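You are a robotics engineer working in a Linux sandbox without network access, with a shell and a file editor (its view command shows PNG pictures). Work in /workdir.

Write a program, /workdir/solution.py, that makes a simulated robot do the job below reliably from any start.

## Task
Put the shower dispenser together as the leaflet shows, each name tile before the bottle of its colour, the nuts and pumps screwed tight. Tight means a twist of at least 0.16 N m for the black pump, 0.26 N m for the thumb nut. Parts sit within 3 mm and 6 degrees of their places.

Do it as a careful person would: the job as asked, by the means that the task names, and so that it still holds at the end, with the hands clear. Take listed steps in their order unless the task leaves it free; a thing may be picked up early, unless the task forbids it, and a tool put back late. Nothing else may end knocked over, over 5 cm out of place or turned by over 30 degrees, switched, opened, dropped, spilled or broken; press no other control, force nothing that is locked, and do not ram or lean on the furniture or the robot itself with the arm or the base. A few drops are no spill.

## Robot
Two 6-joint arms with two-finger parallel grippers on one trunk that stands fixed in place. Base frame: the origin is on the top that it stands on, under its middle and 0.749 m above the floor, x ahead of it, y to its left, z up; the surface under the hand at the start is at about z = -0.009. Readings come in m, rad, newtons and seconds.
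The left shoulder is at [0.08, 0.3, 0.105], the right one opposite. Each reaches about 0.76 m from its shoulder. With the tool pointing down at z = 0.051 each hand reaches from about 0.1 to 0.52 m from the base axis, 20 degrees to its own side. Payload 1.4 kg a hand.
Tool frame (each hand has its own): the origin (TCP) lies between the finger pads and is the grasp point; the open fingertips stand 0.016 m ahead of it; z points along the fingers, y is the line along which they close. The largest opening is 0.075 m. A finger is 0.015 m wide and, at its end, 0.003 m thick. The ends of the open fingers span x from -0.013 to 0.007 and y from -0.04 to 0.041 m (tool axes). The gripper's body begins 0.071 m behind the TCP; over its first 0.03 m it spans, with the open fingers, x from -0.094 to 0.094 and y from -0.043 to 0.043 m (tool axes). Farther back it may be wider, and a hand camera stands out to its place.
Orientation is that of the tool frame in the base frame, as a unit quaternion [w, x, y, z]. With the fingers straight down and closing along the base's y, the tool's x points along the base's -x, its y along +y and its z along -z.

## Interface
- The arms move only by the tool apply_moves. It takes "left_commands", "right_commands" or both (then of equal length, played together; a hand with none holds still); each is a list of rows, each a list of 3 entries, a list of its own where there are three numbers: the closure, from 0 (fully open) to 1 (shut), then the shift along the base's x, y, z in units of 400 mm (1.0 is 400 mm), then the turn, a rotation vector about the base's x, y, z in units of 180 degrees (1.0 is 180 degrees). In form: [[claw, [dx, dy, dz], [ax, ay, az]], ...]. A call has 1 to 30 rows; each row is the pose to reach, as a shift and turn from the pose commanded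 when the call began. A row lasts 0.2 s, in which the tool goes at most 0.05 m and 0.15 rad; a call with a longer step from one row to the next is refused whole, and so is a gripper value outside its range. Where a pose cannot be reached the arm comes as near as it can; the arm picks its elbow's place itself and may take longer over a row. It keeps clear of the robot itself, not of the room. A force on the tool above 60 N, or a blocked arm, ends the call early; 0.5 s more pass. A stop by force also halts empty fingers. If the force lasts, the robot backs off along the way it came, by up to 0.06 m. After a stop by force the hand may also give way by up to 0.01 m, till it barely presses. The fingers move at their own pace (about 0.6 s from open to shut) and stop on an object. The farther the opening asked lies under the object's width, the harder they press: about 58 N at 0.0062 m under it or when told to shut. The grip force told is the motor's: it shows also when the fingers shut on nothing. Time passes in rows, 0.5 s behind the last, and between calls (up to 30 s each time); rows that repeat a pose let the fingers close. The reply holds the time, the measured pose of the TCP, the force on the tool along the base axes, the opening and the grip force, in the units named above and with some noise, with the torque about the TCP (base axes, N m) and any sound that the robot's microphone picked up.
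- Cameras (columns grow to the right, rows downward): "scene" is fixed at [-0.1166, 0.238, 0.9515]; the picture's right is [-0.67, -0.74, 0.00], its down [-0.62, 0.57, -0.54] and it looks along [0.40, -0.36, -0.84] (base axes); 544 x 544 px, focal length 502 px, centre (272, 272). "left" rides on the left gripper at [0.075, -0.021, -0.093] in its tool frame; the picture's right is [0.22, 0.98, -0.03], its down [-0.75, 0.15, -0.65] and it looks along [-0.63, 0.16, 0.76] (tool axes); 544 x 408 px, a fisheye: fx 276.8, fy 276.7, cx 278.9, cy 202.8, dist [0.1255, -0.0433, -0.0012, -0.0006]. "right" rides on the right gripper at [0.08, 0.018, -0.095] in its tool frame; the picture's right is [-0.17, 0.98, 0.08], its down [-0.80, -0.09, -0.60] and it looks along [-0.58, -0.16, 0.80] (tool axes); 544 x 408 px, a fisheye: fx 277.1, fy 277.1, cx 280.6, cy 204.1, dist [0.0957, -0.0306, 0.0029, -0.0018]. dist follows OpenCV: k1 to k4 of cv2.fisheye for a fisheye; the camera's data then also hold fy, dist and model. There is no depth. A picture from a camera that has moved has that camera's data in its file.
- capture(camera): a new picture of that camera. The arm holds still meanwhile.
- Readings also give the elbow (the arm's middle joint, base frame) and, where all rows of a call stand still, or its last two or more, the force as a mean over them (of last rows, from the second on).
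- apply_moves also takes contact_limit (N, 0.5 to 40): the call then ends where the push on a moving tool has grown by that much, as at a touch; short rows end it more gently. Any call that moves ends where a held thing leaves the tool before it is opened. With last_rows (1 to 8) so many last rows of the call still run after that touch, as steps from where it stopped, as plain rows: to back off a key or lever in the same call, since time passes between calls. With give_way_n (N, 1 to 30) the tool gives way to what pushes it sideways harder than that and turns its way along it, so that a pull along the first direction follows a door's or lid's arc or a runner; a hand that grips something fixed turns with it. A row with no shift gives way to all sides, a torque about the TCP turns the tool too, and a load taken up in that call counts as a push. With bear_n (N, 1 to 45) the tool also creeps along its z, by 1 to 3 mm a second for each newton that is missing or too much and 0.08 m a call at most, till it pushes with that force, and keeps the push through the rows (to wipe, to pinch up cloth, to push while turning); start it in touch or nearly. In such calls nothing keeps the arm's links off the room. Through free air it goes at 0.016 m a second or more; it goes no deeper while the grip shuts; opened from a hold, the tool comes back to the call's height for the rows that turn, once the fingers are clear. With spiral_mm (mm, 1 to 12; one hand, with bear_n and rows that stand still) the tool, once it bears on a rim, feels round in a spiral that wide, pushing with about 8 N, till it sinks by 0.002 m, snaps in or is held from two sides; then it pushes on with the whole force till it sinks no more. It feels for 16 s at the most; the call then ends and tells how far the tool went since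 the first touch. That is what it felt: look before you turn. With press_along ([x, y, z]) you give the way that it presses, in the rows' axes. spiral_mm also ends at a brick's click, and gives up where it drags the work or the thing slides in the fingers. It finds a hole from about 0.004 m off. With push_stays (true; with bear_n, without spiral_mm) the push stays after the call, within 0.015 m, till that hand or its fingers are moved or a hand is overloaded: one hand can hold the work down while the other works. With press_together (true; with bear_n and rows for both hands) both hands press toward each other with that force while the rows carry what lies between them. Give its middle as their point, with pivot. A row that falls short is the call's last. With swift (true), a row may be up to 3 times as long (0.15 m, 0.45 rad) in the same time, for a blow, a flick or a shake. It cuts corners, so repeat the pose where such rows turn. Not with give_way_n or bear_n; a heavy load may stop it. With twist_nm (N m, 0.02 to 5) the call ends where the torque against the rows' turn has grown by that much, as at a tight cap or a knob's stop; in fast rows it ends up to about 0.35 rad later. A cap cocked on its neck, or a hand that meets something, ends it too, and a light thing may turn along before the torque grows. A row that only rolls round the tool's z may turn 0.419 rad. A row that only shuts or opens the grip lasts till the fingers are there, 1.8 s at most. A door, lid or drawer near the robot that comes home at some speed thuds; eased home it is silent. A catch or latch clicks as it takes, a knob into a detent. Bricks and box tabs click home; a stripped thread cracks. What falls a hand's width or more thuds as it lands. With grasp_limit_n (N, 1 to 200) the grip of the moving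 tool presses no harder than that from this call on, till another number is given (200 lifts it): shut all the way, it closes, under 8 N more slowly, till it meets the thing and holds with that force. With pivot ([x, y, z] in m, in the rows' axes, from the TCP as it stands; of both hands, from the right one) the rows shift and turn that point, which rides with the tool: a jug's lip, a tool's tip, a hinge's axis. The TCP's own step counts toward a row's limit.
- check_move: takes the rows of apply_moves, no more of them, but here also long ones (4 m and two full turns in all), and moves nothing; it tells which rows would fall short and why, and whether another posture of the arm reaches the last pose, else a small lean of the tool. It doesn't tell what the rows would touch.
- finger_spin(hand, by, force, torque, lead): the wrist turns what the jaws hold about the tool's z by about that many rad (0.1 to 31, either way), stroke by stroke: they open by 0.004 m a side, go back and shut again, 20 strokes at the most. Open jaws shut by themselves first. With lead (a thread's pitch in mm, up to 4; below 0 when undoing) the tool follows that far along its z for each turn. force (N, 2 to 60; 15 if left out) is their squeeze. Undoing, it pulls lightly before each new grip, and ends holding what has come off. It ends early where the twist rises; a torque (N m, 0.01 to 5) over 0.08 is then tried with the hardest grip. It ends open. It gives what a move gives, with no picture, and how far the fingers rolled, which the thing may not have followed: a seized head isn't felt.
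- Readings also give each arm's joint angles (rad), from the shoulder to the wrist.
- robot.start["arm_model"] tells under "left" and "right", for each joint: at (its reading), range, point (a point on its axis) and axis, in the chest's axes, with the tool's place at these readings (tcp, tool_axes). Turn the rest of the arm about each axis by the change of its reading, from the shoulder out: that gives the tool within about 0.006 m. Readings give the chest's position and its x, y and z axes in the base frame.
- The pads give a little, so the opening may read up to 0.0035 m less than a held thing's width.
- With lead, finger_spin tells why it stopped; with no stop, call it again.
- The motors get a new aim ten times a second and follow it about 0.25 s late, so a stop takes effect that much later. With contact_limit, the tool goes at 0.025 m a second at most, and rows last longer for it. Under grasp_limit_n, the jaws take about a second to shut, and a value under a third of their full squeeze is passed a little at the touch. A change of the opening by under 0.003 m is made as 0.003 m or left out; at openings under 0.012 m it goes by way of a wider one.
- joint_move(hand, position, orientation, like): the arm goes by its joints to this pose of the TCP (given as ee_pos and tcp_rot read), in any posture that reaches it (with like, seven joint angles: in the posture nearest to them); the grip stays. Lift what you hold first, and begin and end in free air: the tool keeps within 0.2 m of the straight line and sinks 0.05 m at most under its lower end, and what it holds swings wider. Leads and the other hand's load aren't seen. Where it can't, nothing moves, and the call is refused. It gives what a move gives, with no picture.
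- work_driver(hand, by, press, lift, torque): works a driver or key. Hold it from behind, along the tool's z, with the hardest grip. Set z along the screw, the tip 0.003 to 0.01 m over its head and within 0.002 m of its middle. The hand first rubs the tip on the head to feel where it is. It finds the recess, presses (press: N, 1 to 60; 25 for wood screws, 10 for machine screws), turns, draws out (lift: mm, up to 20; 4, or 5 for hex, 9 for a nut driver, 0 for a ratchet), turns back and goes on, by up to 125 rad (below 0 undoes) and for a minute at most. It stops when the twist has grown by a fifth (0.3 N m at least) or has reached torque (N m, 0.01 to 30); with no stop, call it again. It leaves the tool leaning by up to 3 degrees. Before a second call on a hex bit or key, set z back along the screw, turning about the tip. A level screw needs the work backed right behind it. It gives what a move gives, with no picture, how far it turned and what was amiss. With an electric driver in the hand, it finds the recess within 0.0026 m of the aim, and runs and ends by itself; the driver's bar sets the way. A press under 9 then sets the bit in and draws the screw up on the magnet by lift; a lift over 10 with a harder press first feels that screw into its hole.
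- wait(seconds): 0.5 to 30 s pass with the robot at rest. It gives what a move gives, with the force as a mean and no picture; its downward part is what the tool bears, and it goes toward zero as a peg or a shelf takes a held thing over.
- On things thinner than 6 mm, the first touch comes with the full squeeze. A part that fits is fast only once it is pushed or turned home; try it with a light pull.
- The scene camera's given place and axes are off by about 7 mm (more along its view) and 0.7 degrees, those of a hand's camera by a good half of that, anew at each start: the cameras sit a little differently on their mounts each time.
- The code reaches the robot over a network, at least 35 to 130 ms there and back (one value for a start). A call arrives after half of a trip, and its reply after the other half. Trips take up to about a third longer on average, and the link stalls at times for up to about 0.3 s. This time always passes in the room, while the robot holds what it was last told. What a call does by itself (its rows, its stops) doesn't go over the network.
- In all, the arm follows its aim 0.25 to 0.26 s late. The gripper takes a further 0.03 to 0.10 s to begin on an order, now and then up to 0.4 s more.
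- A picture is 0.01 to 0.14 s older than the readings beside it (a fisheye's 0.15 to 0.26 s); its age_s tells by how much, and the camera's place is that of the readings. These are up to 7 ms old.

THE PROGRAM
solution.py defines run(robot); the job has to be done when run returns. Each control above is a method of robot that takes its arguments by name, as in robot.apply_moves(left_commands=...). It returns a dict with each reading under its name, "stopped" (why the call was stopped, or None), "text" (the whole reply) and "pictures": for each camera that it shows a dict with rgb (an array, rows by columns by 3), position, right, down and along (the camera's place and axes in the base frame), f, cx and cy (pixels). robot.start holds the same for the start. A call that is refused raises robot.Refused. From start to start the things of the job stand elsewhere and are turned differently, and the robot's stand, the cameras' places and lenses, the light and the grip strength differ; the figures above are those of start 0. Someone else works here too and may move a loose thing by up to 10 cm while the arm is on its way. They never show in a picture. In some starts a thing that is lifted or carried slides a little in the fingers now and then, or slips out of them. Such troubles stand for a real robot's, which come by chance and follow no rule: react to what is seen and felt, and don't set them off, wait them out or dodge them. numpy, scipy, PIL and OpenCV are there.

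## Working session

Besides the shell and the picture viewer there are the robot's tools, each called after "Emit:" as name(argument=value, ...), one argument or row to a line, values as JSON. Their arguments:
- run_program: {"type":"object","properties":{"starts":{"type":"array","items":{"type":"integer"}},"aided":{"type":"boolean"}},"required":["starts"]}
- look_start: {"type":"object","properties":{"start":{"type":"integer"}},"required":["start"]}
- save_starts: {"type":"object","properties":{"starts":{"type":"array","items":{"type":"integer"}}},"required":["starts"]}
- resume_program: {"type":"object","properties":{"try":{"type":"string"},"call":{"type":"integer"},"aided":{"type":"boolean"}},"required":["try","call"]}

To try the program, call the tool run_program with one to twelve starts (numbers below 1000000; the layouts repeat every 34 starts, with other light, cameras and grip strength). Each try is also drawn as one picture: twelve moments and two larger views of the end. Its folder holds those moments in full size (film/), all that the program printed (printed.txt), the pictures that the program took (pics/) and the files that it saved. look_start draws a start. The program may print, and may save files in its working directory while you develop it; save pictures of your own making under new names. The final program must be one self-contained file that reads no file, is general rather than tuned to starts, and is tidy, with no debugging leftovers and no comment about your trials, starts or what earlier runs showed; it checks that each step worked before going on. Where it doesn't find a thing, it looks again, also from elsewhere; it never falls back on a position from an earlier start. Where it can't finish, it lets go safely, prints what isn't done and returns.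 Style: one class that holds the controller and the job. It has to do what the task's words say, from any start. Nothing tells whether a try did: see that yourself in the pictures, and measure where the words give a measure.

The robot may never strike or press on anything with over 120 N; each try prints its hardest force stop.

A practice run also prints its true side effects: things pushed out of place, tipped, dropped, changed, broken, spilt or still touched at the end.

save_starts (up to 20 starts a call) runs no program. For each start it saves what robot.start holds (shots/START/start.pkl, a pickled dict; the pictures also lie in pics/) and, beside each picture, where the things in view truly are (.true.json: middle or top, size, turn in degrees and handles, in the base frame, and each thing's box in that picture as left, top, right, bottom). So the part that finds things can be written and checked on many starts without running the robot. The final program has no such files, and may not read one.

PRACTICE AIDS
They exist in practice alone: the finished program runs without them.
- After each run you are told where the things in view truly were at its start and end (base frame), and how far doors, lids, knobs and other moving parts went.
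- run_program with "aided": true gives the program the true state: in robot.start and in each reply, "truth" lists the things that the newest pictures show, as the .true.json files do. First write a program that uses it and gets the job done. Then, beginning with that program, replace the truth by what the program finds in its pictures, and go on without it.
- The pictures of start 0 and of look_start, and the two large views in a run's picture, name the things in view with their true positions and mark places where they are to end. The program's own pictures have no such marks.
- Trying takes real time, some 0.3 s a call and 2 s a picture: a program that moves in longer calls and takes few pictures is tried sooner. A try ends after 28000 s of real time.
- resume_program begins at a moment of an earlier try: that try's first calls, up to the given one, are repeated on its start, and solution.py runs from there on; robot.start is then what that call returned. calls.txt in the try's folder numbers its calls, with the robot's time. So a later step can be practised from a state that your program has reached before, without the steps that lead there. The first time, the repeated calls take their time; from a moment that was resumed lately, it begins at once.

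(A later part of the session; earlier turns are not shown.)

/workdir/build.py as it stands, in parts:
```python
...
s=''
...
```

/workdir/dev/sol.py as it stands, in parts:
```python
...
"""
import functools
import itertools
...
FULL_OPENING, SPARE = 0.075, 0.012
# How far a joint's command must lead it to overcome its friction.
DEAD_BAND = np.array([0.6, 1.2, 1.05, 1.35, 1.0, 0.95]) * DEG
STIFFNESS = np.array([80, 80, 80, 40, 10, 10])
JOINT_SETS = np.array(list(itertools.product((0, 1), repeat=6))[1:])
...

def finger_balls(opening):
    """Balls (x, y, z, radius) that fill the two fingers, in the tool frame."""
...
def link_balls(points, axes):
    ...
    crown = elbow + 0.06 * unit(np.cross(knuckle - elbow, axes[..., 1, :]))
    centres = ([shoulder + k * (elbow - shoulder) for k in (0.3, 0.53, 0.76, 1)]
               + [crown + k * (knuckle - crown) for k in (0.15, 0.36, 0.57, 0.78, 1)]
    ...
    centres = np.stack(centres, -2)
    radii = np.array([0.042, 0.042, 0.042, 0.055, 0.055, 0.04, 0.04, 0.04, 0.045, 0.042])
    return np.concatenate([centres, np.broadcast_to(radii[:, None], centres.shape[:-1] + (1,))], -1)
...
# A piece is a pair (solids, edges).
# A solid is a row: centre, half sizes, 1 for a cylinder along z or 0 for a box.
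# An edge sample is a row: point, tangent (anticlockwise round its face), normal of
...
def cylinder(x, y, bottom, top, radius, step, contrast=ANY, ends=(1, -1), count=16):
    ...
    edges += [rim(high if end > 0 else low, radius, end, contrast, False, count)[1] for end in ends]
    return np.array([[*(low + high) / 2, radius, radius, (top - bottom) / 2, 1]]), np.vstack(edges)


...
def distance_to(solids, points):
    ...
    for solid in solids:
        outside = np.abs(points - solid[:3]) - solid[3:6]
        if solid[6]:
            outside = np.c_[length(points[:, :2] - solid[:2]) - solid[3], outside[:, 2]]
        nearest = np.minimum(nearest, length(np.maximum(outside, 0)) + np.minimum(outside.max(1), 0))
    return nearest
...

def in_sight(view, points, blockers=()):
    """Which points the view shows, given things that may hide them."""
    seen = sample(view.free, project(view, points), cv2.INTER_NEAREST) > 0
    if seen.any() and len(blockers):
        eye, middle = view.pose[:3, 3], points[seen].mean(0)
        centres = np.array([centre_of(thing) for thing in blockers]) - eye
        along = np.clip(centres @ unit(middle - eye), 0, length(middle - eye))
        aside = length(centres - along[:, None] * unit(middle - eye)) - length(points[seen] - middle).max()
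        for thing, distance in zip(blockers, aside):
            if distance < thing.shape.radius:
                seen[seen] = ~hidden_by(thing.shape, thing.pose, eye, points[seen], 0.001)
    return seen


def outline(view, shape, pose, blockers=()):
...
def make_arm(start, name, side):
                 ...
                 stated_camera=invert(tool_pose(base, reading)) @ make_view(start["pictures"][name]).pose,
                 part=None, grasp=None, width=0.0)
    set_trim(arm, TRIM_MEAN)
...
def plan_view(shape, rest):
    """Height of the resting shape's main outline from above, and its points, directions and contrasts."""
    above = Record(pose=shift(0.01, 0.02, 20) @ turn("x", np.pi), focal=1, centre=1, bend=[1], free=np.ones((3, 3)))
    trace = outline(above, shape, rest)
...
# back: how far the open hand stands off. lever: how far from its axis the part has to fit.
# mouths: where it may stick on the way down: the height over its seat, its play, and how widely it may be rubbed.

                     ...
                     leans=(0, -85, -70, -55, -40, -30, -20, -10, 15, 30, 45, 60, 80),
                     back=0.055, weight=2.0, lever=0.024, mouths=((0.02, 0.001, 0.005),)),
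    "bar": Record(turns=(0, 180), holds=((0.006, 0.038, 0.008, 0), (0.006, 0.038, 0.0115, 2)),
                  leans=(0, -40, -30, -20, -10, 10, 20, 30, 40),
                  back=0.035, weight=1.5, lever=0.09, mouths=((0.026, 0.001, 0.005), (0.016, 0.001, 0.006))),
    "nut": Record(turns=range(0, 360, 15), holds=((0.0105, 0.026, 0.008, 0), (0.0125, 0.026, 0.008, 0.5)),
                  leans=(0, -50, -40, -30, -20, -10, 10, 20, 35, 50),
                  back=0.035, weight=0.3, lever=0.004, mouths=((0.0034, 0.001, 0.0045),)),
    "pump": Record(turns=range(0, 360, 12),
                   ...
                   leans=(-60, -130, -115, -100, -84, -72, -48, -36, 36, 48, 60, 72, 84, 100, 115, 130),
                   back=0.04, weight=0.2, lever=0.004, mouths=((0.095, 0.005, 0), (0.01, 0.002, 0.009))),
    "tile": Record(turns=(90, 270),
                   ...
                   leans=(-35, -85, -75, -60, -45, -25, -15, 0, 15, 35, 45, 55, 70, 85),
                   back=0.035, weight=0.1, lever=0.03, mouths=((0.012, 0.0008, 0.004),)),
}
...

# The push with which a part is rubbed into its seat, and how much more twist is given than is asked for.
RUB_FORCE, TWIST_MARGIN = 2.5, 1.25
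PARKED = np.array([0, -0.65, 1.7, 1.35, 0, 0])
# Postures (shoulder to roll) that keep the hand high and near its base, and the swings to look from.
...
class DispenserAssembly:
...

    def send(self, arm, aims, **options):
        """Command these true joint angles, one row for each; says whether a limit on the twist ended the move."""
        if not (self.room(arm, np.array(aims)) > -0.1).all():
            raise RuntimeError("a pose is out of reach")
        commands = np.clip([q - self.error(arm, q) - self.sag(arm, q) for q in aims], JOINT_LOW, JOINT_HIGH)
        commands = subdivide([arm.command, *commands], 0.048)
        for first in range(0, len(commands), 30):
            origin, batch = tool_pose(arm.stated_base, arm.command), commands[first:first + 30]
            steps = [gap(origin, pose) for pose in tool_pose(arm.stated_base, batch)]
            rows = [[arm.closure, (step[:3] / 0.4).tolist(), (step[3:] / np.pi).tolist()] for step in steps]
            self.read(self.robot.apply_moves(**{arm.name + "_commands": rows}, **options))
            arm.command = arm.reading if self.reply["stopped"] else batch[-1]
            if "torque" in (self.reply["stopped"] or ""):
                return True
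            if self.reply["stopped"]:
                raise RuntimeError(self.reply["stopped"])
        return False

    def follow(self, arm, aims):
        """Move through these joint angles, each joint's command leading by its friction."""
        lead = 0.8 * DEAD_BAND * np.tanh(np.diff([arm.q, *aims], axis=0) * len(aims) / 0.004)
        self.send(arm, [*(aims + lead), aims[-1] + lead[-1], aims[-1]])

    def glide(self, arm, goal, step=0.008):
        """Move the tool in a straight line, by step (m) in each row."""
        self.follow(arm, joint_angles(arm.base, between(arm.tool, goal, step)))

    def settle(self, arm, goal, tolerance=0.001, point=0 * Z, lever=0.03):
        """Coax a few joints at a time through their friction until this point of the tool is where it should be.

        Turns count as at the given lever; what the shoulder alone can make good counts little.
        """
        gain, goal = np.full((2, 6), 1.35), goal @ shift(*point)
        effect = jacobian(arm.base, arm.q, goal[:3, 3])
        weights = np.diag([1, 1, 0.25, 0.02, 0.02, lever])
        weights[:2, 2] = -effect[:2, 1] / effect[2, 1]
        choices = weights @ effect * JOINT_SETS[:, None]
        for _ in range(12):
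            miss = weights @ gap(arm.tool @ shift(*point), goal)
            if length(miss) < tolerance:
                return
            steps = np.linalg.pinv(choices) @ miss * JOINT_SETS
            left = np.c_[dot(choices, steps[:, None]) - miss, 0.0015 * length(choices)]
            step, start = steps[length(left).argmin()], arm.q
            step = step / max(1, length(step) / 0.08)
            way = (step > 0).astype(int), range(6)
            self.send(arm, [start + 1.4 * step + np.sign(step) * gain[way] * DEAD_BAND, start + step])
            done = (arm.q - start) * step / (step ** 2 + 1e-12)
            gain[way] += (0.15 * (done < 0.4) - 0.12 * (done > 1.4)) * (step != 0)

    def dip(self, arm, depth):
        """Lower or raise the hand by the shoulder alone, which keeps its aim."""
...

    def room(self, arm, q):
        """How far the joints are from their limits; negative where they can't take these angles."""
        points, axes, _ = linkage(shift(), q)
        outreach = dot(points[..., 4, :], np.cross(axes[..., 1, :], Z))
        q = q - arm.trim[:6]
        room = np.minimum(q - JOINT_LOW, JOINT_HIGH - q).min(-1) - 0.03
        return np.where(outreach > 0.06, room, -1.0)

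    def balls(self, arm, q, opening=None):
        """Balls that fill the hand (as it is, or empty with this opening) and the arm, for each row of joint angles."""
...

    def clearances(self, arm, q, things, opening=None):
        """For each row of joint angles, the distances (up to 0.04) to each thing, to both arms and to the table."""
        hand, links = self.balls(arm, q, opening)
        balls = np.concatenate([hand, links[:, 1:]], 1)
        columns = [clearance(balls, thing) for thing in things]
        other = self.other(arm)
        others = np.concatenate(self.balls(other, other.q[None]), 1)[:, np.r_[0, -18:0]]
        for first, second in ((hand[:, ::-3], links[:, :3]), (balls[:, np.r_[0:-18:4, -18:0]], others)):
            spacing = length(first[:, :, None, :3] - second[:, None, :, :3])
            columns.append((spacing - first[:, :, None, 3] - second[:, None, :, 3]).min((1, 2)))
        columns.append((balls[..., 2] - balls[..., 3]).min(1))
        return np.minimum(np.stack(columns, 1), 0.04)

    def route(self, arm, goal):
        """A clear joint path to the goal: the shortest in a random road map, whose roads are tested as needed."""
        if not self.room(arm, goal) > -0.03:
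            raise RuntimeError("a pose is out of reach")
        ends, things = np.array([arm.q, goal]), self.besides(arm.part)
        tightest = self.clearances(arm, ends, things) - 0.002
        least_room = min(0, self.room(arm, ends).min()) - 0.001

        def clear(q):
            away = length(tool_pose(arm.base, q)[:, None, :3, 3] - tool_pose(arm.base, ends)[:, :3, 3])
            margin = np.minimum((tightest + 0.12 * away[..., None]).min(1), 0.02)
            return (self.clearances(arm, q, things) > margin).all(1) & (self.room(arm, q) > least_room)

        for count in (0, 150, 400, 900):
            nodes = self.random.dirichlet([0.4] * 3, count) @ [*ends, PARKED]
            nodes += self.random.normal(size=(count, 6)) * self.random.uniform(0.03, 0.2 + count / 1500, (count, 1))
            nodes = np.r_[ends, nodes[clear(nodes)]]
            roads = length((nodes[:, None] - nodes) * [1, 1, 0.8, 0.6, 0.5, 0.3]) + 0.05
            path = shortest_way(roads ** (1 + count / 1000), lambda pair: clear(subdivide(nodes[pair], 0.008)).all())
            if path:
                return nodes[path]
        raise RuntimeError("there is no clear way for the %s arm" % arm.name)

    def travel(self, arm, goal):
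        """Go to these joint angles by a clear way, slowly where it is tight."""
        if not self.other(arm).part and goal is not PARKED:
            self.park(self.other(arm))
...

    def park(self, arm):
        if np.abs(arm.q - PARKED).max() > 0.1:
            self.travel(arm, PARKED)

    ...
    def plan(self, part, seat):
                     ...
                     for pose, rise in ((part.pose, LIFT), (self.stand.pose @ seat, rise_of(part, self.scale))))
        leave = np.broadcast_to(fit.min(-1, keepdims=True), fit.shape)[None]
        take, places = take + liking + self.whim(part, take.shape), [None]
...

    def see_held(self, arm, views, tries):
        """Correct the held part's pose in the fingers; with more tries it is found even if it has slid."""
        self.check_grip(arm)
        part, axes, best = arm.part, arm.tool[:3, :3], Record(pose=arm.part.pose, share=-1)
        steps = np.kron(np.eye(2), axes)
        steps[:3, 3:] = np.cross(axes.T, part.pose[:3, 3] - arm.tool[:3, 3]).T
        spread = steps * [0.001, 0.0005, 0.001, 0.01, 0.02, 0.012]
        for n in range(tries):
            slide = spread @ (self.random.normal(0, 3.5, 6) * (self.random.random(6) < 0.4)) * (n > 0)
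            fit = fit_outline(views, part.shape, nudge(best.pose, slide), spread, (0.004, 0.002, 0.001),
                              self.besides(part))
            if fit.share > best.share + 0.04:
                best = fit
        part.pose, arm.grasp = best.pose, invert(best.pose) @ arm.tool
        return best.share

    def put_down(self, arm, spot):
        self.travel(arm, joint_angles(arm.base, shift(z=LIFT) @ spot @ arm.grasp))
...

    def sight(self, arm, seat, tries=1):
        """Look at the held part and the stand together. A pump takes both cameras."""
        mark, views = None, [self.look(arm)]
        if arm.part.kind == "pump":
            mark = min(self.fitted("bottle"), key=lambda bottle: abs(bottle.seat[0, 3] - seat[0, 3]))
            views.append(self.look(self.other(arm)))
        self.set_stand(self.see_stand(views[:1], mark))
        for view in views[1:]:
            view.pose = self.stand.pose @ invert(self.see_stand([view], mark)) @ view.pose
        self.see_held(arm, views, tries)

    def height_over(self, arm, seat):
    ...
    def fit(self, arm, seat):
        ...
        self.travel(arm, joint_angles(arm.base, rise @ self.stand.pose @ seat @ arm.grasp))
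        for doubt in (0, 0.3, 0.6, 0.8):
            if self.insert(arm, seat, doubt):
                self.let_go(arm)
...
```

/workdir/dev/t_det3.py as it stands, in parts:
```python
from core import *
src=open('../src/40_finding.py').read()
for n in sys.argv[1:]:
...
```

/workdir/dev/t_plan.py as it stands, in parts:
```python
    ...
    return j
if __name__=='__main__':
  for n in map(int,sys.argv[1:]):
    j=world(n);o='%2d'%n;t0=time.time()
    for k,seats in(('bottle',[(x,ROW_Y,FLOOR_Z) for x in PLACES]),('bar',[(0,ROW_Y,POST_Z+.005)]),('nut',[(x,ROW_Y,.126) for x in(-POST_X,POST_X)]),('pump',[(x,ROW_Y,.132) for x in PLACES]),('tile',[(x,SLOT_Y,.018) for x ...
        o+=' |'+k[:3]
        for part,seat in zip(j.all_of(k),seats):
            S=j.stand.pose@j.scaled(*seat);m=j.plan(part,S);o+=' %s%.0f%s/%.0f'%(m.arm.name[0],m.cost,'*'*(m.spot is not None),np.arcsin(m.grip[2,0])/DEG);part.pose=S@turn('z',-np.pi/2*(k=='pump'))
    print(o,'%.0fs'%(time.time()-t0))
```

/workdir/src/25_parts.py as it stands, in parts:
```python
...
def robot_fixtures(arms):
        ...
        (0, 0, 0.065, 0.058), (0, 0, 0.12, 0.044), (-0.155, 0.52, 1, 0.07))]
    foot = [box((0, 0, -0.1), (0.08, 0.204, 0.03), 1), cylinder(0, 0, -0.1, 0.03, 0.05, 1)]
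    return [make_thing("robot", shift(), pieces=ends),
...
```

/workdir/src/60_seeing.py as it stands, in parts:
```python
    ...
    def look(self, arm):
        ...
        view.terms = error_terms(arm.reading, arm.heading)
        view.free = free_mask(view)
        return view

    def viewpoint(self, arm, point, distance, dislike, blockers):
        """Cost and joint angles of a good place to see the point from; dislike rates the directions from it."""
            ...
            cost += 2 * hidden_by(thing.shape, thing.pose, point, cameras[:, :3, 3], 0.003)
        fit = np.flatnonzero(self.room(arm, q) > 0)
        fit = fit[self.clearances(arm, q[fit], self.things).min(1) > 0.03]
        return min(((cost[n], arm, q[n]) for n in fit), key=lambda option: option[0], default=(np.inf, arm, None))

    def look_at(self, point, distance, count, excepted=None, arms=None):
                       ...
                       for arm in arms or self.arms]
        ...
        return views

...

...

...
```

```bash
cd /workdir/dev && cat > t_settle.py <<'E'
from core import *
B0=np.array([(0.8, 1.35, 1.4, 1.35, 1.1, 0.95), (0.65, 0.9, 0.9, 1.35, 1.1, 0.95)]) * DEG
NZ=np.array([.13,.3,.28,.18,.12,.09])*DEG
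rng=np.random.default_rng(0)
def trial(tol,nz,gain,stuck,fac,band,true,lever,tilt=.02):
    q0=np.array([rng.uniform(-1,1),rng.uniform(-.3,.4),rng.uniform(1.2,2),0,rng.uniform(-.5,.5),rng.uniform(-1,1)]);q0[3]=rng.uniform(2.1,3)-q0[1]-q0[2]
    P=shift(0,0,.02);goal=tool_pose(shift(),q0)@P;q=q0+rng.normal(0,.4,6)*DEG
    effect=jacobian(shift(),q,goal[:3,3]);W=np.diag([1,1,.25,tilt,tilt,lever]);W[:2,2]=-effect[:2,1]/effect[2,1];C=W@effect*JOINT_SETS[:,None]
    for n in range(12):
        r=q+rng.uniform(-.0005,.0005,6)
        miss=W@gap(tool_pose(shift(),r)@P,goal)
        if length(miss)<tol: break
        S=np.linalg.pinv(C)@miss*JOINT_SETS
        left=np.c_[dot(C,S[:,None])-miss,length(C*(nz+.1*np.abs(S))[:,None])];st=S[length(left).argmin()]
        way=(st>0).astype(int),range(6);amp=fac*abs(st)+band[way]
        d=np.maximum(0,.78*(amp-true[way])+NZ*rng.normal(size=6))*(st!=0);q=q+d*np.sign(st)+np.array([.06,0,0,0,.04,0])*DEG*rng.normal(size=6)
        band[way]+=(gain*np.clip(abs(st)-d,-.4*DEG,.4*DEG)+stuck*DEG*(d<.0005))*(st!=0);band[:]=np.clip(band,.6*B0,1.5*B0)
    return n,length((W@gap(tool_pose(shift(),q)@P,goal))[:2])
for tol,lever in((.0004,.004),(.0005,.09)):
  for nm,nz in(('flat',.0015),('NZ',NZ),('NZ.6',.6*NZ),('NZ.35',.35*NZ)):
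    for gain,stuck,fac in((.3,.0,1.2),(.15,.03,1.2)):
        R=[]
        for k in range(40):
            band=B0.copy();true=B0*rng.normal(1,.14,6)+np.outer([1,-1],rng.normal(0,.12,6))*DEG
            R+=[trial(tol,nz,gain,stuck,fac,band,true,lever) for _ in range(12)][2:]
        R=np.array(R);print(tol,nm,gain,stuck,'n %.1f  P11 %.3f err %.2f 98%% %.2f'%(R[:,0].mean(),(R[:,0]==11).mean(),R[:,1].mean()*1e3,np.percentile(R[:,1],98)*1e3))
E
python t_settle.py
```

```text
0.0004 flat 0.3 0.0 n 6.5  P11 0.290 err 0.29 98% 0.89
0.0004 flat 0.15 0.03 n 6.2  P11 0.247 err 0.30 98% 1.14
0.0004 NZ 0.3 0.0 n 9.2  P11 0.725 err 0.44 98% 1.20
0.0004 NZ 0.15 0.03 n 8.9  P11 0.677 err 0.44 98% 1.21
0.0004 NZ.6 0.3 0.0 n 6.9  P11 0.383 err 0.31 98% 1.07
0.0004 NZ.6 0.15 0.03 n 7.1  P11 0.375 err 0.30 98% 0.95
0.0004 NZ.35 0.3 0.0 n 5.4  P11 0.135 err 0.25 98% 0.78
0.0004 NZ.35 0.15 0.03 n 5.4  P11 0.163 err 0.27 98% 0.96
0.0005 flat 0.3 0.0 n 5.9  P11 0.207 err 0.33 98% 1.01
0.0005 flat 0.15 0.03 n 5.6  P11 0.205 err 0.34 98% 1.06
0.0005 NZ 0.3 0.0 n 7.6  P11 0.512 err 0.46 98% 1.21
0.0005 NZ 0.15 0.03 n 8.1  P11 0.570 err 0.53 98% 1.37
0.0005 NZ.6 0.3 0.0 n 6.0  P11 0.235 err 0.37 98% 1.12
0.0005 NZ.6 0.15 0.03 n 6.0  P11 0.250 err 0.35 98% 1.13
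0.0005 NZ.35 0.3 0.0 n 5.3  P11 0.152 err 0.34 98% 1.13
0.0005 NZ.35 0.15 0.03 n 5.2  P11 0.140 err 0.31 98% 1.06
```

```bash
cd /workdir/dev && sed -i 's/if length(miss)<tol: break/if np.abs(miss).max()<tol: break/; s/for nm,nz in.*/for nm,nz in(("flat",.0015),("NZ.5",.5*NZ),("NZ.35",.35*NZ),("NZ.25",.25*NZ),("NZ.15",.15*NZ)):/; s/for gain,stuck,fac in.*/for gain,stuck,fac in((.25,.0,1.2),):/' t_settle.py && python t_settle.py
```

```text
0.0004 flat 0.25 0.0 n 4.1  P11 0.058 err 0.30 98% 0.63
0.0004 NZ.5 0.25 0.0 n 3.6  P11 0.020 err 0.29 98% 0.60
0.0004 NZ.35 0.25 0.0 n 3.7  P11 0.050 err 0.29 98% 0.62
0.0004 NZ.25 0.25 0.0 n 4.0  P11 0.018 err 0.30 98% 0.64
0.0004 NZ.15 0.25 0.0 n 4.2  P11 0.052 err 0.30 98% 0.71
0.0005 flat 0.25 0.0 n 3.6  P11 0.045 err 0.38 98% 0.77
0.0005 NZ.5 0.25 0.0 n 3.2  P11 0.022 err 0.35 98% 0.68
0.0005 NZ.35 0.25 0.0 n 3.4  P11 0.025 err 0.37 98% 0.71
0.0005 NZ.25 0.25 0.0 n 3.4  P11 0.015 err 0.36 98% 0.71
0.0005 NZ.15 0.25 0.0 n 3.7  P11 0.022 err 0.38 98% 0.74
```

```bash
cd /workdir/dev && python - <<'E'
from ed import *
sub('10_arm','''# How far a joint's command must lead it to overcome its friction.
DEAD_BAND = np.array([0.6, 1.2, 1.05, 1.35, 1.0, 0.95]) * DEG
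''','''# How far a joint's command must lead it, backward and forward, to overcome its friction, and how it then jerks.
DEAD_BAND = np.array([(0.8, 1.35, 1.4, 1.35, 1.1, 0.95), (0.65, 0.9, 0.9, 1.35, 1.1, 0.95)]) * DEG
JERK = np.array([0.06, 0.15, 0.14, 0.09, 0.06, 0.05]) * DEG
''')
sub('10_arm','for k in (0.3, 0.53, 0.76, 1)]','for k in (0, 0.27, 0.52, 0.76, 1)]')
sub('10_arm','radii = np.array([0.042, 0.042, 0.042, 0.055,','radii = np.array([0.045, 0.042, 0.042, 0.042, 0.055,')
sub('10_arm','''def finger_balls(''','''def lead_for(arm, ways):
    """What to add to the command of joints that are to move in these ways (from -1 to 1)."""
    return ways * np.where(ways > 0, arm.dead_band[1], arm.dead_band[0])


def finger_balls(''')
sub('35_calibration','part=None, grasp=None, width=0.0)','dead_band=DEAD_BAND, trail=[], part=None, grasp=None, width=0.0)')
sub('20_shapes','# A solid is a row: centre, half sizes, 1 for a cylinder along z or 0 for a box.','# A solid is a row: centre, half sizes, and 0 for a box, 2 for a cylinder along z or 3 for a ball.')
sub('20_shapes','(top - bottom) / 2, 1]]), np.vstack(edges)\n','''(top - bottom) / 2, 2]]), np.vstack(edges)


def cluster(balls):
    return np.c_[balls[:, [0, 1, 2, 3, 3, 3]], np.full(len(balls), 3)], np.zeros((0, 16))
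''')
sub('20_shapes','''        outside = np.abs(points - solid[:3]) - solid[3:6]
        if solid[6]:
            outside = np.c_[length(points[:, :2] - solid[:2]) - solid[3], outside[:, 2]]
''','''        outside, curved = np.abs(points - solid[:3]) - solid[3:6], int(solid[6])
        if curved:
            outside = np.c_[length(points[:, :curved] - solid[:curved]) - solid[3], outside[:, curved:]]
''')
meth('50_motion','send','''
    def send(self, arm, aims, **options):
        """Command these true joint angles, one row for each; says whether a limit on the twist ended the move."""
        if not (self.room(arm, np.array(aims)) > -0.15).all():
            raise RuntimeError("a pose is out of reach")
        commands = np.clip([q - self.error(arm, q) - self.sag(arm, q) for q in aims], JOINT_LOW, JOINT_HIGH)
        commands = subdivide([arm.command, *commands], 0.048)
        for first in range(0, len(commands), 30):
            origin, batch = tool_pose(arm.stated_base, arm.command), commands[first:first + 30]
            steps = [gap(origin, pose) for pose in tool_pose(arm.stated_base, batch)]
            rows = [[arm.closure, (step[:3] / 0.4).tolist(), (step[3:] / np.pi).tolist()] for step in steps]
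            self.read(self.robot.apply_moves(**{arm.name + "_commands": rows}, **options))
            arm.command, stop = batch[-1], self.reply["stopped"] or ""
            if stop or "out of reach" in self.reply["text"]:
                self.hold_still(arm)
                if "torque" not in stop and (stop or length(arm.reading - commands[-1]) > 0.08):
                    raise RuntimeError(stop or "the %s arm falls short" % arm.name)
                return bool(stop)
        return False

    def hold_still(self, arm):
        """Make the measured pose the commanded one, which is unknown after a move that has ended early."""
        arm.command = arm.reading
        with contextlib.suppress(self.robot.Refused):
            self.read(self.robot.joint_move(hand=arm.name, position=self.reply[arm.name + "_ee_pos"],
                                            orientation=self.reply[arm.name + "_tcp_rot"],
                                            like=self.reply[arm.name + "_joint angles"]))
''')
sub('00_geometry','import functools','import contextlib\nimport functools')
meth('50_motion','follow','''
    def follow(self, arm, aims):
        """Move through these joint angles, each joint's command leading by its friction."""
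        leading = aims + 0.85 * lead_for(arm, np.tanh(np.diff([arm.q, *aims], axis=0) * len(aims) / 0.004))
        self.send(arm, [*leading, leading[-1], leading[-1], aims[-1]])
''')
meth('50_motion','settle','''
    def settle(self, arm, goal, tolerance=0.001, point=0 * Z, lever=0.03):
        """Coax a few joints at a time through their friction until this point of the tool is where it should be.

        Turns count as at the given lever; what the shoulder alone can make good counts little.
        """
        goal = goal @ shift(*point)
        effect = jacobian(arm.base, arm.q, goal[:3, 3])
        weights = np.diag([1, 1, 0.25, 0.02, 0.02, lever])
        weights[:2, 2] = -effect[:2, 1] / effect[2, 1]
        choices = weights @ effect * JOINT_SETS[:, None]
        for _ in range(9):
            miss = weights @ gap(arm.tool @ shift(*point), goal)
            if np.abs(miss).max() < tolerance:
                return
            steps = np.linalg.pinv(choices) @ miss * JOINT_SETS
            left = np.c_[dot(choices, steps[:, None]) - miss, length(choices * (JERK + 0.1 * np.abs(steps[:, None])))]
            step, start = steps[length(left).argmin()], arm.q
            step = step / max(1, length(step) / 0.08)
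            push = step + np.clip(0.2 * step, -0.003, 0.003) + lead_for(arm, np.sign(step))
            self.send(arm, [start + push] * 3 + [start + step])
            lack = np.clip((start + step - arm.q) * np.sign(step), -0.007, 0.007) * [step < 0, step > 0]
            arm.dead_band = np.clip(arm.dead_band + 0.25 * lack, 0.6 * DEAD_BAND, 1.4 * DEAD_BAND)
''')
sub('50_motion','''# The push with which a part is rubbed into its seat, and how much more twist is given than is asked for.
RUB_FORCE, TWIST_MARGIN = 2.5, 1.25
''','''# How much more twist is given than is asked for.
TWIST_MARGIN = 1.25
''')
meth('55_paths','room','''
    def room(self, arm, q):
        """How far the joints are from their limits; negative where they can't take these angles."""
        points, axes, _ = linkage(shift(), q)
        outreach = dot(points[..., 4, :], np.cross(axes[..., 1, :], Z))
        q = q - arm.trim[:6]
        room = np.minimum(np.minimum(q - JOINT_LOW, JOINT_HIGH - q).min(-1) - 0.03, 4 * (outreach - 0.06))
        return np.nan_to_num(room, nan=-1.0)
''')
meth('55_paths','clearances','''
    def clearances(self, arm, q, things, opening=None):
        """For each row of joint angles, the distances (up to 0.04) to each thing, to both arms and to the table."""
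        hand, links = self.balls(arm, q, opening)
        balls = np.concatenate([hand, links[:, 2:]], 1)
        others = np.concatenate(self.balls(self.other(arm), self.other(arm).q[None]), 1)[0] + [0, 0, 0, 0.015]
        other = make_thing("robot", shift(), pieces=[cluster(np.r_[others[:-30:5], others[-30:]])])
        columns = [clearance(balls, thing) for thing in [*things, other]]
        spacing = length(hand[:, ::-2, None, :3] - links[:, None, :4, :3]) - hand[:, ::-2, 3:] - links[:, None, :4, 3]
        columns += [spacing.min((1, 2)) - 0.015, (balls[..., 2] - balls[..., 3]).min(1)]
        return np.minimum(np.stack(columns, 1), 0.04)
''')
sub('25_parts','foot = [box((0, 0, -0.1), (0.08, 0.204, 0.03), 1), cylinder(0, 0, -0.1, 0.03, 0.05, 1)]','foot = [box((0, 0, -0.1), (0.08, 0.204, 0.03), 1), cylinder(0, 0, -0.1, 0.03, 0.06, 1)]')
meth('55_paths','route','''
    def route(self, arm, goal):
        """A clear joint path to the goal: the shortest in a random road map, whose roads are tested as needed."""
        if not self.room(arm, goal) > -0.03:
            raise RuntimeError("a pose is out of reach")
        ends, things = np.array([arm.q, goal]), self.besides(arm.part)
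        tightest = self.clearances(arm, ends, things) - 0.002
        least_room = min(0, self.room(arm, ends).min()) - 0.001

        def clear(q):
            away = length(tool_pose(arm.base, q)[:, None, :3, 3] - tool_pose(arm.base, ends)[:, :3, 3])
            margin = np.minimum((tightest + 6 * berth * away[..., None]).min(1), berth)
            return (self.clearances(arm, q, things) > margin).all(1) & (self.room(arm, q) > least_room)

        for count, berth in ((0, 0.02), (150, 0.02), (400, 0.02), (400, 0.01), (900, 0.005)):
            nodes = self.random.dirichlet([0.4] * 3, count) @ [*ends, PARKED]
            nodes += self.random.normal(size=(count, 6)) * self.random.uniform(0.03, 0.2 + count / 1500, (count, 1))
            nodes = np.vstack([nodes, *arm.trail[:count]])
            nodes = np.r_[ends, nodes[clear(nodes)]]
            roads = length((nodes[:, None] - nodes) * [1, 1, 0.8, 0.6, 0.5, 0.3]) + 0.05
            path = shortest_way(roads ** (1 + count / 1000), lambda pair: clear(subdivide(nodes[pair], 0.008)).all())
            if path:
                arm.trail = [*nodes[path], *arm.trail[:20]]
                return nodes[path]
        raise RuntimeError("there is no clear way for the %s arm" % arm.name)
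''')
sub('60_seeing','''        fit = np.flatnonzero(self.room(arm, q) > 0)
        fit = fit[self.clearances(arm, q[fit], self.things).min(1) > 0.03]''','''        fit = np.flatnonzero((self.room(arm, q) > 0) & (np.abs(q[:, 0]) < 1.7))
        fit = fit[self.clearances(arm, q[fit], self.things).min(1) > 0.03]''')
sub('60_seeing','''            if q is not None:
                self.travel(arm, q)
                views.append(self.look(arm))
''','''            if q is not None:
                with contextlib.suppress(RuntimeError):
                    self.travel(arm, q)
                    views.append(self.look(arm))
''')
sub('60_seeing','options = q - np.outer(','options = q + arm.trim[:6] - np.outer(')
E
cd .. && python build.py && cd dev && cat > t_map3.py <<'E'
from harness import *
j,n,T=load('029_start5/ck_*stock*')
for a in j.arms: set_trim(a,0*TRIM_MEAN);a.opening=.0375;a.part=None
j.things=robot_fixtures(j.arms)
R=pickle.load(open('map.pkl','rb'));G={}
for why,k,sh,c,q,nm,qo,path in R:
    arm=j.arms[nm=='right'];j.other(arm).q=qo
    if k>9 and ('other arm' in why or 'body' in why):
        c=j.clearances(arm,q[None],j.things)[0,:-1];G.setdefault(('other' in why,int(c.argmin())),[]).append(c.min()+sh*.7)
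for k,v in sorted(G.items()): print(k,len(v),np.percentile(np.array(v)*1e3,[0,20,50,80,90,95,100]).round())
for a in j.arms: a.q=PARKED
print(j.clearances(j.arms[0],PARKED[None],j.things),j.room(j.arms[0],PARKED))
for p,sw in SURVEY:
  for a in j.arms: q=np.array([np.r_[s,p] for s in sw]);print(j.clearances(a,q,j.things).min(1),j.room(a,q)[0])
E
python t_map3.py
```

```text
1738 lines; long: []
(False, 0) 14 [-14. -11.  -7.  13.  18.  20.  23.]
(False, 1) 117 [-27. -15. -10.  -6.  -3.  -0.  14.]
(False, 2) 18 [-20.  -2.   3.  10.  12.  16.  29.]
(False, 3) 13 [-26. -11.  -3.   8.  14.  15.  17.]
(False, 4) 3 [-25. -20. -12.  -1.   3.   5.   7.]
(False, 5) 165 [-27. -20. -15.  -6.  -2.   4.  19.]
(True, 1) 1 [3. 3. 3. 3. 3. 3. 3.]
(True, 4) 410 [-47. -27. -18. -10.  -3.   1.  12.]
[[0.04  0.04  0.037 0.04  0.04  0.04  0.04 ]] 0.1313820306743596
[0.04 0.04 0.04 0.04 0.04] 0.054999999999999966
[0.04  0.04  0.04  0.04  0.007] 0.054999999999999966
[0.04 0.04 0.04] 0.054999999999999966
[0.04 0.04 0.04] 0.054999999999999966
[0.04 0.04 0.04] 0.054999999999999966
[0.04 0.04 0.04] 0.054999999999999966
[0.04 0.04 0.04] 0.054999999999999966
[0.04 0.04 0.04] 0.054999999999999966
[0.007 0.04  0.04  0.04  0.04 ] 0.054999999999999966
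[0.04 0.04 0.04 0.04 0.04] 0.054999999999999966
```

```bash
cd /workdir/dev && python - <<'E'
from ed import *
# views know the other hand
meth('30_vision','in_sight','''
def in_sight(view, points, blockers=()):
    """Which points the view shows, given things that may hide them."""
    seen, blockers = sample(view.free, project(view, points), cv2.INTER_NEAREST) > 0, [*blockers, *view.blockers]
    if seen.any() and blockers:
        eye, middle = view.pose[:3, 3], points[seen].mean(0)
        centres = np.array([centre_of(thing) for thing in blockers]) - eye
        along = np.clip(centres @ unit(middle - eye), 0, length(middle - eye))
        aside = length(centres - along[:, None] * unit(middle - eye)) - length(points[seen] - middle).max()
        for thing, distance in zip(blockers, aside):
            if distance < thing.shape.radius:
                seen[seen] = ~hidden_by(thing.shape, thing.pose, eye, points[seen], 0.001)
    return seen
''')
sub('40_finding',"    above = Record(pose=shift(0.01, 0.02, 20) @ turn(\"x\", np.pi), focal=1, centre=1, bend=[1], free=np.ones((3, 3)))",
"    above = Record(pose=shift(0.01, 0.02, 20) @ turn(\"x\", np.pi), focal=1, centre=1, bend=[1], free=np.ones((3, 3)),\n                   blockers=[])")
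sub('60_seeing','''        view.free = free_mask(view)
        return view
''','''        view.free, view.blockers = free_mask(view), [hand_of(self.other(arm))]
        return view
''')
meth('60_seeing','blockers','')
sub('60_seeing','self.blockers(views, self.stand, *parts))','self.besides(self.stand, *parts))')
sub('60_seeing','self.blockers(views, mark))','self.besides(mark))')
sub('60_seeing','''            if q is not None:
                with contextlib.suppress(RuntimeError):
                    self.travel(arm, q)
                    views.append(self.look(arm))
''','''            with contextlib.suppress(RuntimeError):
                self.travel(arm, q)
                views.append(self.look(arm))
''')
sub('60_seeing','''        return min(((cost[n], arm, q[n]) for n in fit), key=lambda option: option[0], default=(np.inf, arm, None))''',
'''        return min(((cost[n], arm, q[n]) for n in fit), key=lambda option: option[0], default=(np.inf, arm, PARKED))''')
sub('55_paths','''        others = np.concatenate(self.balls(self.other(arm), self.other(arm).q[None]), 1)[0] + [0, 0, 0, 0.015]
''','''        posture = PARKED if opening else self.other(arm).q
        others = np.concatenate(self.balls(self.other(arm), posture[None]), 1)[0] + [0, 0, 0, 0.015]
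''')
sub('55_paths','''        """For each row of joint angles, the distances (up to 0.04) to each thing, to both arms and to the table."""
''','''        """For each row of joint angles, the distances (up to 0.04) to each thing, to both arms and to the table.

        With an opening, this looks ahead to an empty hand that works while the other arm is parked.
        """
''')
sub('45_grips','# mouths: where it may stick on the way down: the height over its seat, its play, and how widely it may be rubbed.',
'# mouths: where it may stick on the way down: the height over its seat, the level on the part that sticks, its play.')
sub('45_grips','((0.02, 0.001, 0.005),)','((0.02, 0, 0.0012),)')
sub('45_grips','((0.026, 0.001, 0.005), (0.016, 0.001, 0.006))','((0.026, 0, 0.0015), (0.016, 0, 0.0011))')
sub('45_grips','((0.0034, 0.001, 0.0045),)','((0.0034, 0, 0.001),)')
sub('45_grips','((0.095, 0.005, 0), (0.01, 0.002, 0.009))','((0.095, TUBE_Z, 0.004), (0.01, 0, 0.0012))')
sub('45_grips','((0.012, 0.0008, 0.004),)','((0.012, 0, 0.0009),)')
meth('70_handling','see_held','''
    def see_held(self, arm, views, tries):
        """Correct the held part's pose in the fingers; with more tries it is found even if it has slid."""
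        self.check_grip(arm)
        part, axes, best = arm.part, arm.tool[:3, :3], Record(pose=arm.part.pose, share=-1)
        steps = np.kron(np.eye(2), axes)
        steps[:3, 3:] = np.cross(axes.T, part.pose[:3, 3] - arm.tool[:3, 3]).T
        spread = steps * [0.001, 0.0005, 0.001, 0.01, 0.02, 0.012]
        for n in range(tries):
            slide = spread @ (self.random.normal(0, 3.5, 6) * (self.random.random(6) < 0.4)) * (n > 0)
            fit = fit_outline(views, part.shape, nudge(best.pose, slide), spread, (0.004, 0.002, 0.001),
                              self.besides(part))
            fit.share -= (n > 0) * 0.8 / (fit.count + 1) ** 0.5
            best = max(best, fit, key=lambda fit: fit.share)
        part.pose, arm.grasp = best.pose, invert(best.pose) @ arm.tool
        return best.share
''')
meth('70_handling','watch','''
    def watch(self, arm, level):
        """Bring the other hand's camera to where it sees the held part from the side, down to this level."""
        _, across, ahead, place = arm.tool[:3].T
        point = 0.3 * place + 0.7 * apply(arm.part.pose, level * Z)[0]
        _, other, q = self.viewpoint(self.other(arm), point, 0.18 - level / 2,
                                     lambda ways: -4 * np.abs(ways @ across) - ways @ ahead,
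                                     [hand_of(arm), *self.besides(arm.part)])
        self.open_to(other, 0.013)
        with contextlib.suppress(RuntimeError):
            self.travel(other, q)
''')
meth('70_handling','sight','''
    def sight(self, arm, seat, tries=1):
        """Look at the held part and the stand together, with the other hand too if that stands by."""
        mark, views = None, [self.look(eye) for eye in (arm, self.other(arm)) if not self.parked(eye)]
        if arm.part.kind == "pump":
            mark = min(self.fitted("bottle"), key=lambda bottle: abs(bottle.seat[0, 3] - seat[0, 3]))
        self.set_stand(self.see_stand(views[:1], mark))
        for view in views[1:]:
            view.pose = self.stand.pose @ invert(self.see_stand([view], mark)) @ view.pose
        self.see_held(arm, views, tries)
''')
sub('55_paths','''    def park(self, arm):
        if np.abs(arm.q - PARKED).max() > 0.1:
''','''    def parked(self, arm):
        return np.abs(arm.q - PARKED).max() < 0.1

    def park(self, arm):
        if not self.parked(arm):
''')
sub('60_seeing','0.4 * (length(option[1].q - PARKED) < 0.2))','0.4 * self.parked(option[1]))')
meth('70_handling','hover','''
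    def hover(self, arm, aim, level, tolerance):
        """Hold the part where a short dip brings it to the aim, most exactly so at this level of the part."""
        goal, point = self.stand.pose @ aim @ arm.grasp, apply(invert(arm.grasp), level * Z)[0]
        q = joint_angles(arm.base, goal)
        if not self.room(arm, q) > -0.04:
            raise RuntimeError("the seat is out of reach with this grip")
        q[1] += (0.002 + 4 * tolerance) / jacobian(arm.base, q, goal[:3, 3])[2, 1]
        self.settle(arm, tool_pose(arm.base, q), tolerance, point, GRIPS[arm.part.kind].lever)
''')
meth('70_handling','rub','')
meth('70_handling','sink','''
    def peck(self, arm, seat, mouth, level, play):
        """Dip the part at the mouth, each time a little farther aside, until it goes in; says whether it did."""
        for n in range(8):
            aside = 0.8 * play * n ** 0.5 * np.exp(2.4j * n)
            self.hover(arm, seat @ shift(aside.real, aside.imag, mouth), level, 0.4 * play)
            for _ in range(2):
                self.dip(arm, max(self.height_over(arm, seat) - mouth, 0) + 0.004)
            self.sight(arm, seat)
            if self.height_over(arm, seat) < max(mouth - 0.004, mouth / 2):
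                return True
            self.dip(arm, self.height_over(arm, seat) - mouth - 0.004)
        return False
''')
meth('70_handling','insert','''
    def insert(self, arm, seat, watched):
        """Aim the part by sight and work it down into its seat; says whether it got there."""
        for n, (mouth, level, play) in enumerate(self.scale * np.array(GRIPS[arm.part.kind].mouths)):
            if n:
                self.park(self.other(arm))
                self.lower(arm, seat, mouth + 0.006)
                if self.height_over(arm, seat) > mouth + 0.015:
                    return False
            if watched:
                self.watch(arm, level)
            if not n:
                self.sight(arm, seat, 20)
                self.hover(arm, seat @ shift(z=mouth), level, 0.0012)
            self.sight(arm, seat)
            if not self.peck(arm, seat, mouth, level, play):
                return False
        self.lower(arm, seat, -0.002)
        return self.height_over(arm, seat) < 0.006
''')
sub('70_handling','''        for doubt in (0, 0.3, 0.6, 0.8):
            if self.insert(arm, seat, doubt):''','''        for watched in (part.kind in THREADS, True, True):
            if self.insert(arm, seat, watched):''')
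sub('65_planning','''        leave = np.broadcast_to(''','''        mouth = (self.stand.pose @ seat @ shift(z=GRIPS[part.kind].mouths[-1][0] + 0.004))[:3, 3]
        eyes = (self.stand.pose @ seat @ grips @ self.arms[0].camera)[..., :3, 3].reshape(-1, 3)
        for thing in self.fitted("bottle"):
            fit += hidden_by(thing.shape, thing.pose, mouth, eyes, 0).reshape(liking.shape)
        leave = np.broadcast_to(''')
E
cd .. && python build.py && cd dev && python - <<'E'
s=open('t_plan.py').read()
s=s[:s.index("if __name__")]+'''if __name__=='__main__':
  for n in map(int,sys.argv[1:]):
    j=world(n);o='%2d'%n;t0=time.time();j.order=np.array([2,1,0])
    for t in j.things: t.redness=j.random.random()
    for k in SEATS:
        o+=' |'+k[:3]
        for it in range(8):
            if not j.choices(k): break
            m=min((j.plan(p,s) for p,s in j.choices(k)),key=lambda m:m.cost)
            o+=' %s%.0f%s'%(m.arm.name[0],m.cost,'*'*(m.spot is not None))
            if m.spot is None or np.isinf(m.cost):
                m.part.seat=m.seat;j.set_stand(j.stand.pose)
                if k in THREADS: s=j.plan_stroke(m.part);o+='(%.0f)'%s.cost
            else: m.part.pose=m.spot
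    print(o,'%.0fs'%(time.time()-t0),flush=True)
'''
open('t_plan.py','w').write(s)
E
(timeout 550 python t_plan.py 0 1 2 3 4 5 6 41 8 9 10 11 12 13 14 15 16 > a.txt & timeout 550 python t_plan.py $(seq 17 33) > b.txt; wait; cat a.txt b.txt)
```

```text
1739 lines; long: []
 0 |bot r1 r2 r6 |bar r7 |nut r3(6) r3(6) |pum r6* r3(6) r7* r3(6) linf(22) |til r2 linf linf 21s
 1 |bot r1 l2 r5 |bar r5 |nut r2(6) linf(6) |pum r3(6) r3(5) linf(6) |til l2 l3 l6* l2 9s
 2 |bot r1 r2 l3 |bar l5 |nut r2(6) r4(6) |pum r2(6) r3(5) r10* r6(6) |til l3 l3 l3 10s
 3 |bot l1 r1 l3 |bar l6 |nut l2(6) r3(6) |pum r2(5) r7* r2(8) linf(11) |til l2 l4 l8* r2 15s
 4 |bot l1 l2 l8* l2 |bar l6 |nut l2(6) l2(6) |pum l3(5) r10* l6(7) l15* l3(12) |til l2 l2 linf 25s
 5 |bot l1 l2 l4 |bar r5 |nut r2(6) l3(6) |pum l2(6) r5(6) r10* l3(7) |til l2 l2 l3 10s
 6 |bot l1 l1 l2 |bar l5 |nut l2(6) r2(6) |pum r4(6) r6* l2(6) r9* l3(10) |til l6* r2 l6* r2 l6* l2 29s
41 |bot l1 l2 l6 |bar l5 |nut l2(6) l3(6) |pum linf(5) r11* l3(7) linf(7) |til l2 l3 linf 16s
 8 |bot r2 r1 r6 |bar r6 |nut r2(6) r3(6) |pum r7* l3(5) r6(5) r8* r3(8) |til r2 r2 linf 16s
 9 |bot r1 r2 r3 |bar r5 |nut r2(6) linf(6) |pum r2(6) r3(5) r3(7) |til r2 l3 l6* l2 9s
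10 |bot l1 l2 l3 |bar l7 |nut l2(6) l2(6) |pum l4(9) l4(7) l14* l2(6) |til l2 l2 linf 11s
11 |bot r1 r2 l2 |bar r5 |nut r2(6) r3(6) |pum r4(5) r5* r2(6) linf(26) |til r2 r3 linf 18s
12 |bot l1 l2 l3 |bar r5 |nut l2(6) r3(6) |pum r4(6) r4(8) r11* r2(6) |til l3 linf 9s
13 |bot l1 r2 r3 |bar r6 |nut r2(6) r6* l2(6) |pum r7* r2(5) r7* r2(10) r10* r4(7) |til l2 r2 r3 24s
14 |bot r1 r1 l2 |bar r5 |nut r2(6) r3(6) |pum r3(5) r4(6) r2(6) |til r3 r3 linf 11s
15 |bot r1 l2 r6 |bar r6 |nut r2(7) r3(6) |pum r6* r2(6) r9* l2(5) |til l5* r2 l5* r2 l5* r2 20s
16 |bot l1 l1 l2 |bar l8 |nut l2(6) l3(6) |pum l4(9) r13* l2(6) r16* l3(24) |til l2 l2 l3 15s
17 |bot r2 r2 r3 |bar l5 |nut r3(6) r4(6) |pum r2(6) r3(7) r15* r2(6) |til r3 r3 linf 12s
18 |bot r1 l2 r4 |bar l6 |nut r3(6) r3(6) |pum r3(6) l4(8) r4(6) |til r2 l3 linf 11s
19 |bot l1 l2 l3 |bar l11 |nut l2(6) l2(6) |pum l4(15) l3(10) r7* l2(7) |til l2 linf linf 18s
20 |bot l1 l1 l2 |bar l6 |nut l2(6) r5* l2(6) |pum l3(8) l13* l7(6) linf(7) |til l6* l2 linf linf 32s
21 |bot l1 l1 l2 |bar l5 |nut r3(6) linf(6) |pum l2(6) r6* r2(6) r10* l3(10) |til l3 l6* r2 l7* l2 24s
22 |bot r1 r1 r3 |bar r5 |nut r3(6) r3(6) |pum r6* r2(5) linf(6) linf(41) |til r3 r6* r2 r10 23s
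23 |bot r1 l1 r4 |bar r5 |nut r2(6) r3(6) |pum r3(5) r6* r2(6) linf(6) |til r2 l6* r2 l6* r2 17s
24 |bot r1 l2 r4 |bar r6 |nut r2(6) r2(6) |pum r3(5) r9* r4(7) linf(21) |til r2 linf 15s
25 |bot l1 l1 l3 |bar r6 |nut r3(6) |pum l2(5) r6* l2(6) linf(6) |til l2 l2 l6* l2 12s
26 |bot r1 r2 r6 |bar r5 |nut r2(6) r2(6) |pum r4(11) linf(6) linf(26) |til r3 linf linf 15s
27 |bot l1 l2 l3 |bar l5 |nut l2(6) r2(6) |pum r3(6) l5(5) r7* l2(8) |til l3 l6 l8* l2 14s
28 |bot r1 r2 r2 |bar r5 |nut r2(6) r4(6) |pum r7* r4(5) r6* l2(11) linf(6) |til l3 r3 l4 15s
29 |bot l1 l2 l3 |bar r7 |nut r2(6) r3(6) |pum r3(6) r4(7) r12* r3(5) |til l2 l6* l2 l7* r2 17s
30 |bot l1 l1 l2 |bar r5 |nut l2(6) r2(6) |pum r5* l2(6) r6* l2(7) r7* l2(7) |til l6* l2 l6* l2 l6* l2 27s
31 |bot r2 r3 l5* r2 |bar r6 |nut r3(6) r5(6) |pum r4(7) r9* r3(6) linf(40) |til r2 l4 linf 18s
32 |bot r1 l2 l2 |bar r6 |nut r2(6) r8* l2(6) |pum r5(6) l12* l2(6) linf(11) |til l2 l6* l2 l6* l2 21s
33 |bot l1 l1 linf |bar l5 |nut r2(6) |pum r3(6) l6* l2(6) r7* r2(6) |til l2 l2 l6* r2 15s
```

```bash
cd /workdir
cd dev && python - <<'E'
s=open('t_plan.py').read()
s=s.replace("if __name__",'''def why(j,part,seat):
    G,W,L=grips_of(part,j.scale);o=''
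    for nm,pose,rise in(('take',part.pose,LIFT),('fit',j.stand.pose@seat,rise_of(part,j.scale))):
        f=lambda:[int(np.isfinite(j.access(a,part,pose@G,W,rise)+L).sum()) for a in j.arms]
        r=f();o+=' %s %s%s'%(nm,pose[:2,3].round(2),r)
        if not sum(r):
            T=j.things
            for t in T:
                if t is part: continue
                j.things=[x for x in T if x is not t]
                if sum(f()): o+=' -'+t.kind+str(f())
            j.things=T
            for a in j.arms:
                b=a.base;a.base=shift(z=5)@b
                if sum(f()): o+=' -'+a.name+str(f())
                a.base=b
            j.things=[];o+=' none'+str(f());j.things=T
    return o
if __name__''').replace("            if m.spot is None or","            if np.isinf(m.cost): W+='\\n     '+k+why(j,m.part,[s for p,s in j.choices(k) if p is m.part][0])\n            if m.spot is None or").replace("j.order=np","W='';j.order=np").replace("(time.time()-t0),flush","(time.time()-t0),W,flush")
open('t_plan.py','w').write(s)
E
(timeout 570 python t_plan.py 0 1 3 4 41 8 9 10 11 12 14 17 > a.txt & timeout 570 python t_plan.py 18 19 20 21 22 23 24 25 26 28 31 32 33 > b.txt; wait; cat a.txt b.txt | sed 's/ |bot.*//')
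```

```text
 0
     pump take [ 0.11 -0.58][0, 52] fit [ 0.35 -0.32][0, 8]
     tile take [0.26 0.09][24, 27] fit [ 0.29 -0.32][0, 0] none[0, 9]
     tile take [0.26 0.01][27, 30] fit [ 0.28 -0.24][0, 0] none[0, 12]
 1
     nut take [ 0.15 -0.33][0, 0] -pump[0, 2] none[0, 2] fit [0.31 0.13][125, 42]
     pump take [ 0.2  -0.38][0, 0] -pump holder[0, 7] none[0, 7] fit [0.31 0.08][57, 8]
 3
     pump take [ 0.3 -0.3][0, 0] -pump holder[0, 59] none[5, 86] fit [ 0.34 -0.17][9, 9]
 4
     tile take [0.31 0.54][27, 0] fit [0.31 0.29][0, 0] -robot[1, 0] none[13, 0]
41
     pump take [ 0.3  -0.18][11, 61] fit [0.37 0.23][28, 4]
     pump take [0.19 0.06][74, 78] fit [0.38 0.3 ][16, 0]
     tile take [0.33 0.45][18, 0] fit [0.32 0.31][1, 0]
 8
     tile take [0.28 0.19][18, 3] fit [ 0.31 -0.29][0, 0] -robot[0, 1] none[0, 13]
 9
     nut take [ 0.13 -0.24][0, 0] -right[3, 0] none[0, 1] fit [ 0.4  -0.02][72, 68]
10
     tile take [0.16 0.57][30, 0] fit [0.27 0.31][0, 0] none[6, 0]
11
     pump take [ 0.2  -0.44][0, 113] fit [ 0.37 -0.29][0, 6]
     tile take [0.19 0.14][37, 9] fit [ 0.31 -0.29][0, 0] -robot[0, 2] none[0, 14]
12
     tile take [0.17 0.34][0, 0] none[0, 0] fit [ 0.26 -0.04][17, 14]
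14
     tile take [0.32 0.06][16, 22] fit [ 0.29 -0.29][0, 0] none[0, 9]
17
     tile take [0.27 0.08][27, 21] fit [ 0.25 -0.27][0, 0] none[0, 6]
18
     tile take [0.29 0.14][18, 8] fit [ 0.27 -0.24][0, 0] none[0, 12]
19
     tile take [0.18 0.67][28, 0] fit [0.25 0.29][0, 0] none[6, 0]
     tile take [0.2  0.51][24, 0] fit [0.24 0.37][0, 0] none[6, 0]
20
     pump take [ 0.25 -0.11][1, 2] fit [0.37 0.29][12, 0]
     tile take [0.15 0.57][37, 0] fit [0.3  0.23][0, 0] -robot[1, 0] -pump[1, 0] none[13, 0]
     tile take [0.14 0.5 ][39, 0] fit [0.32 0.3 ][0, 0] -robot[2, 0] none[14, 0]
21
     nut take [ 0.2  -0.08][0, 0] -pump[52, 78] -pump[12, 12] none[143, 169] fit [0.31 0.22][167, 12]
22
     pump take [ 0.37 -0.67][0, 41] fit [ 0.36 -0.14][53, 17]
     pump take [ 0.5  -0.22][0, 6] fit [ 0.37 -0.28][0, 8]
23
     pump take [ 0.18 -0.43][0, 0] -pump holder[0, 1] none[0, 1] fit [ 0.34 -0.23][4, 13]
24
     pump take [ 0.45 -0.37][0, 37] fit [ 0.37 -0.31][0, 10]
     tile take [0.3  0.14][18, 10] fit [ 0.31 -0.31][0, 0] -bar[0, 1] none[0, 12]
25
     pump take [ 0.6  -0.13][0, 0] -pump holder[0, 23] none[2, 25] fit [0.31 0.21][44, 1]
26
     pump take [ 0.42 -0.76][0, 25] fit [ 0.33 -0.23][31, 10]
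     pump take [ 0.39 -0.29][0, 6] fit [ 0.34 -0.37][0, 7]
     tile take [0.19 0.  ][25, 12] fit [ 0.28 -0.31][0, 0] none[0, 9]
     tile take [0.18 0.08][22, 16] fit [ 0.27 -0.24][0, 0] none[0, 9]
28
     pump take [ 0.55 -0.42][0, 0] -pump holder[0, 76] none[0, 76] fit [ 0.34 -0.23][2, 13]
31
     pump take [ 0.45 -0.47][0, 0] -leaflet[0, 1] -pump holder[0, 72] none[0, 78] fit [ 0.35 -0.27][0, 6]
     tile take [0.27 0.08][24, 24] fit [ 0.29 -0.27][0, 0] none[0, 10]
32
     pump take [ 0.34 -0.3 ][0, 0] -pump holder[0, 42] none[9, 46] fit [ 0.31 -0.13][13, 21]
33
     bottle take [0.17 0.33][0, 0] -left[0, 3] none[0, 0] fit [ 0.34 -0.04][10, 15]
```

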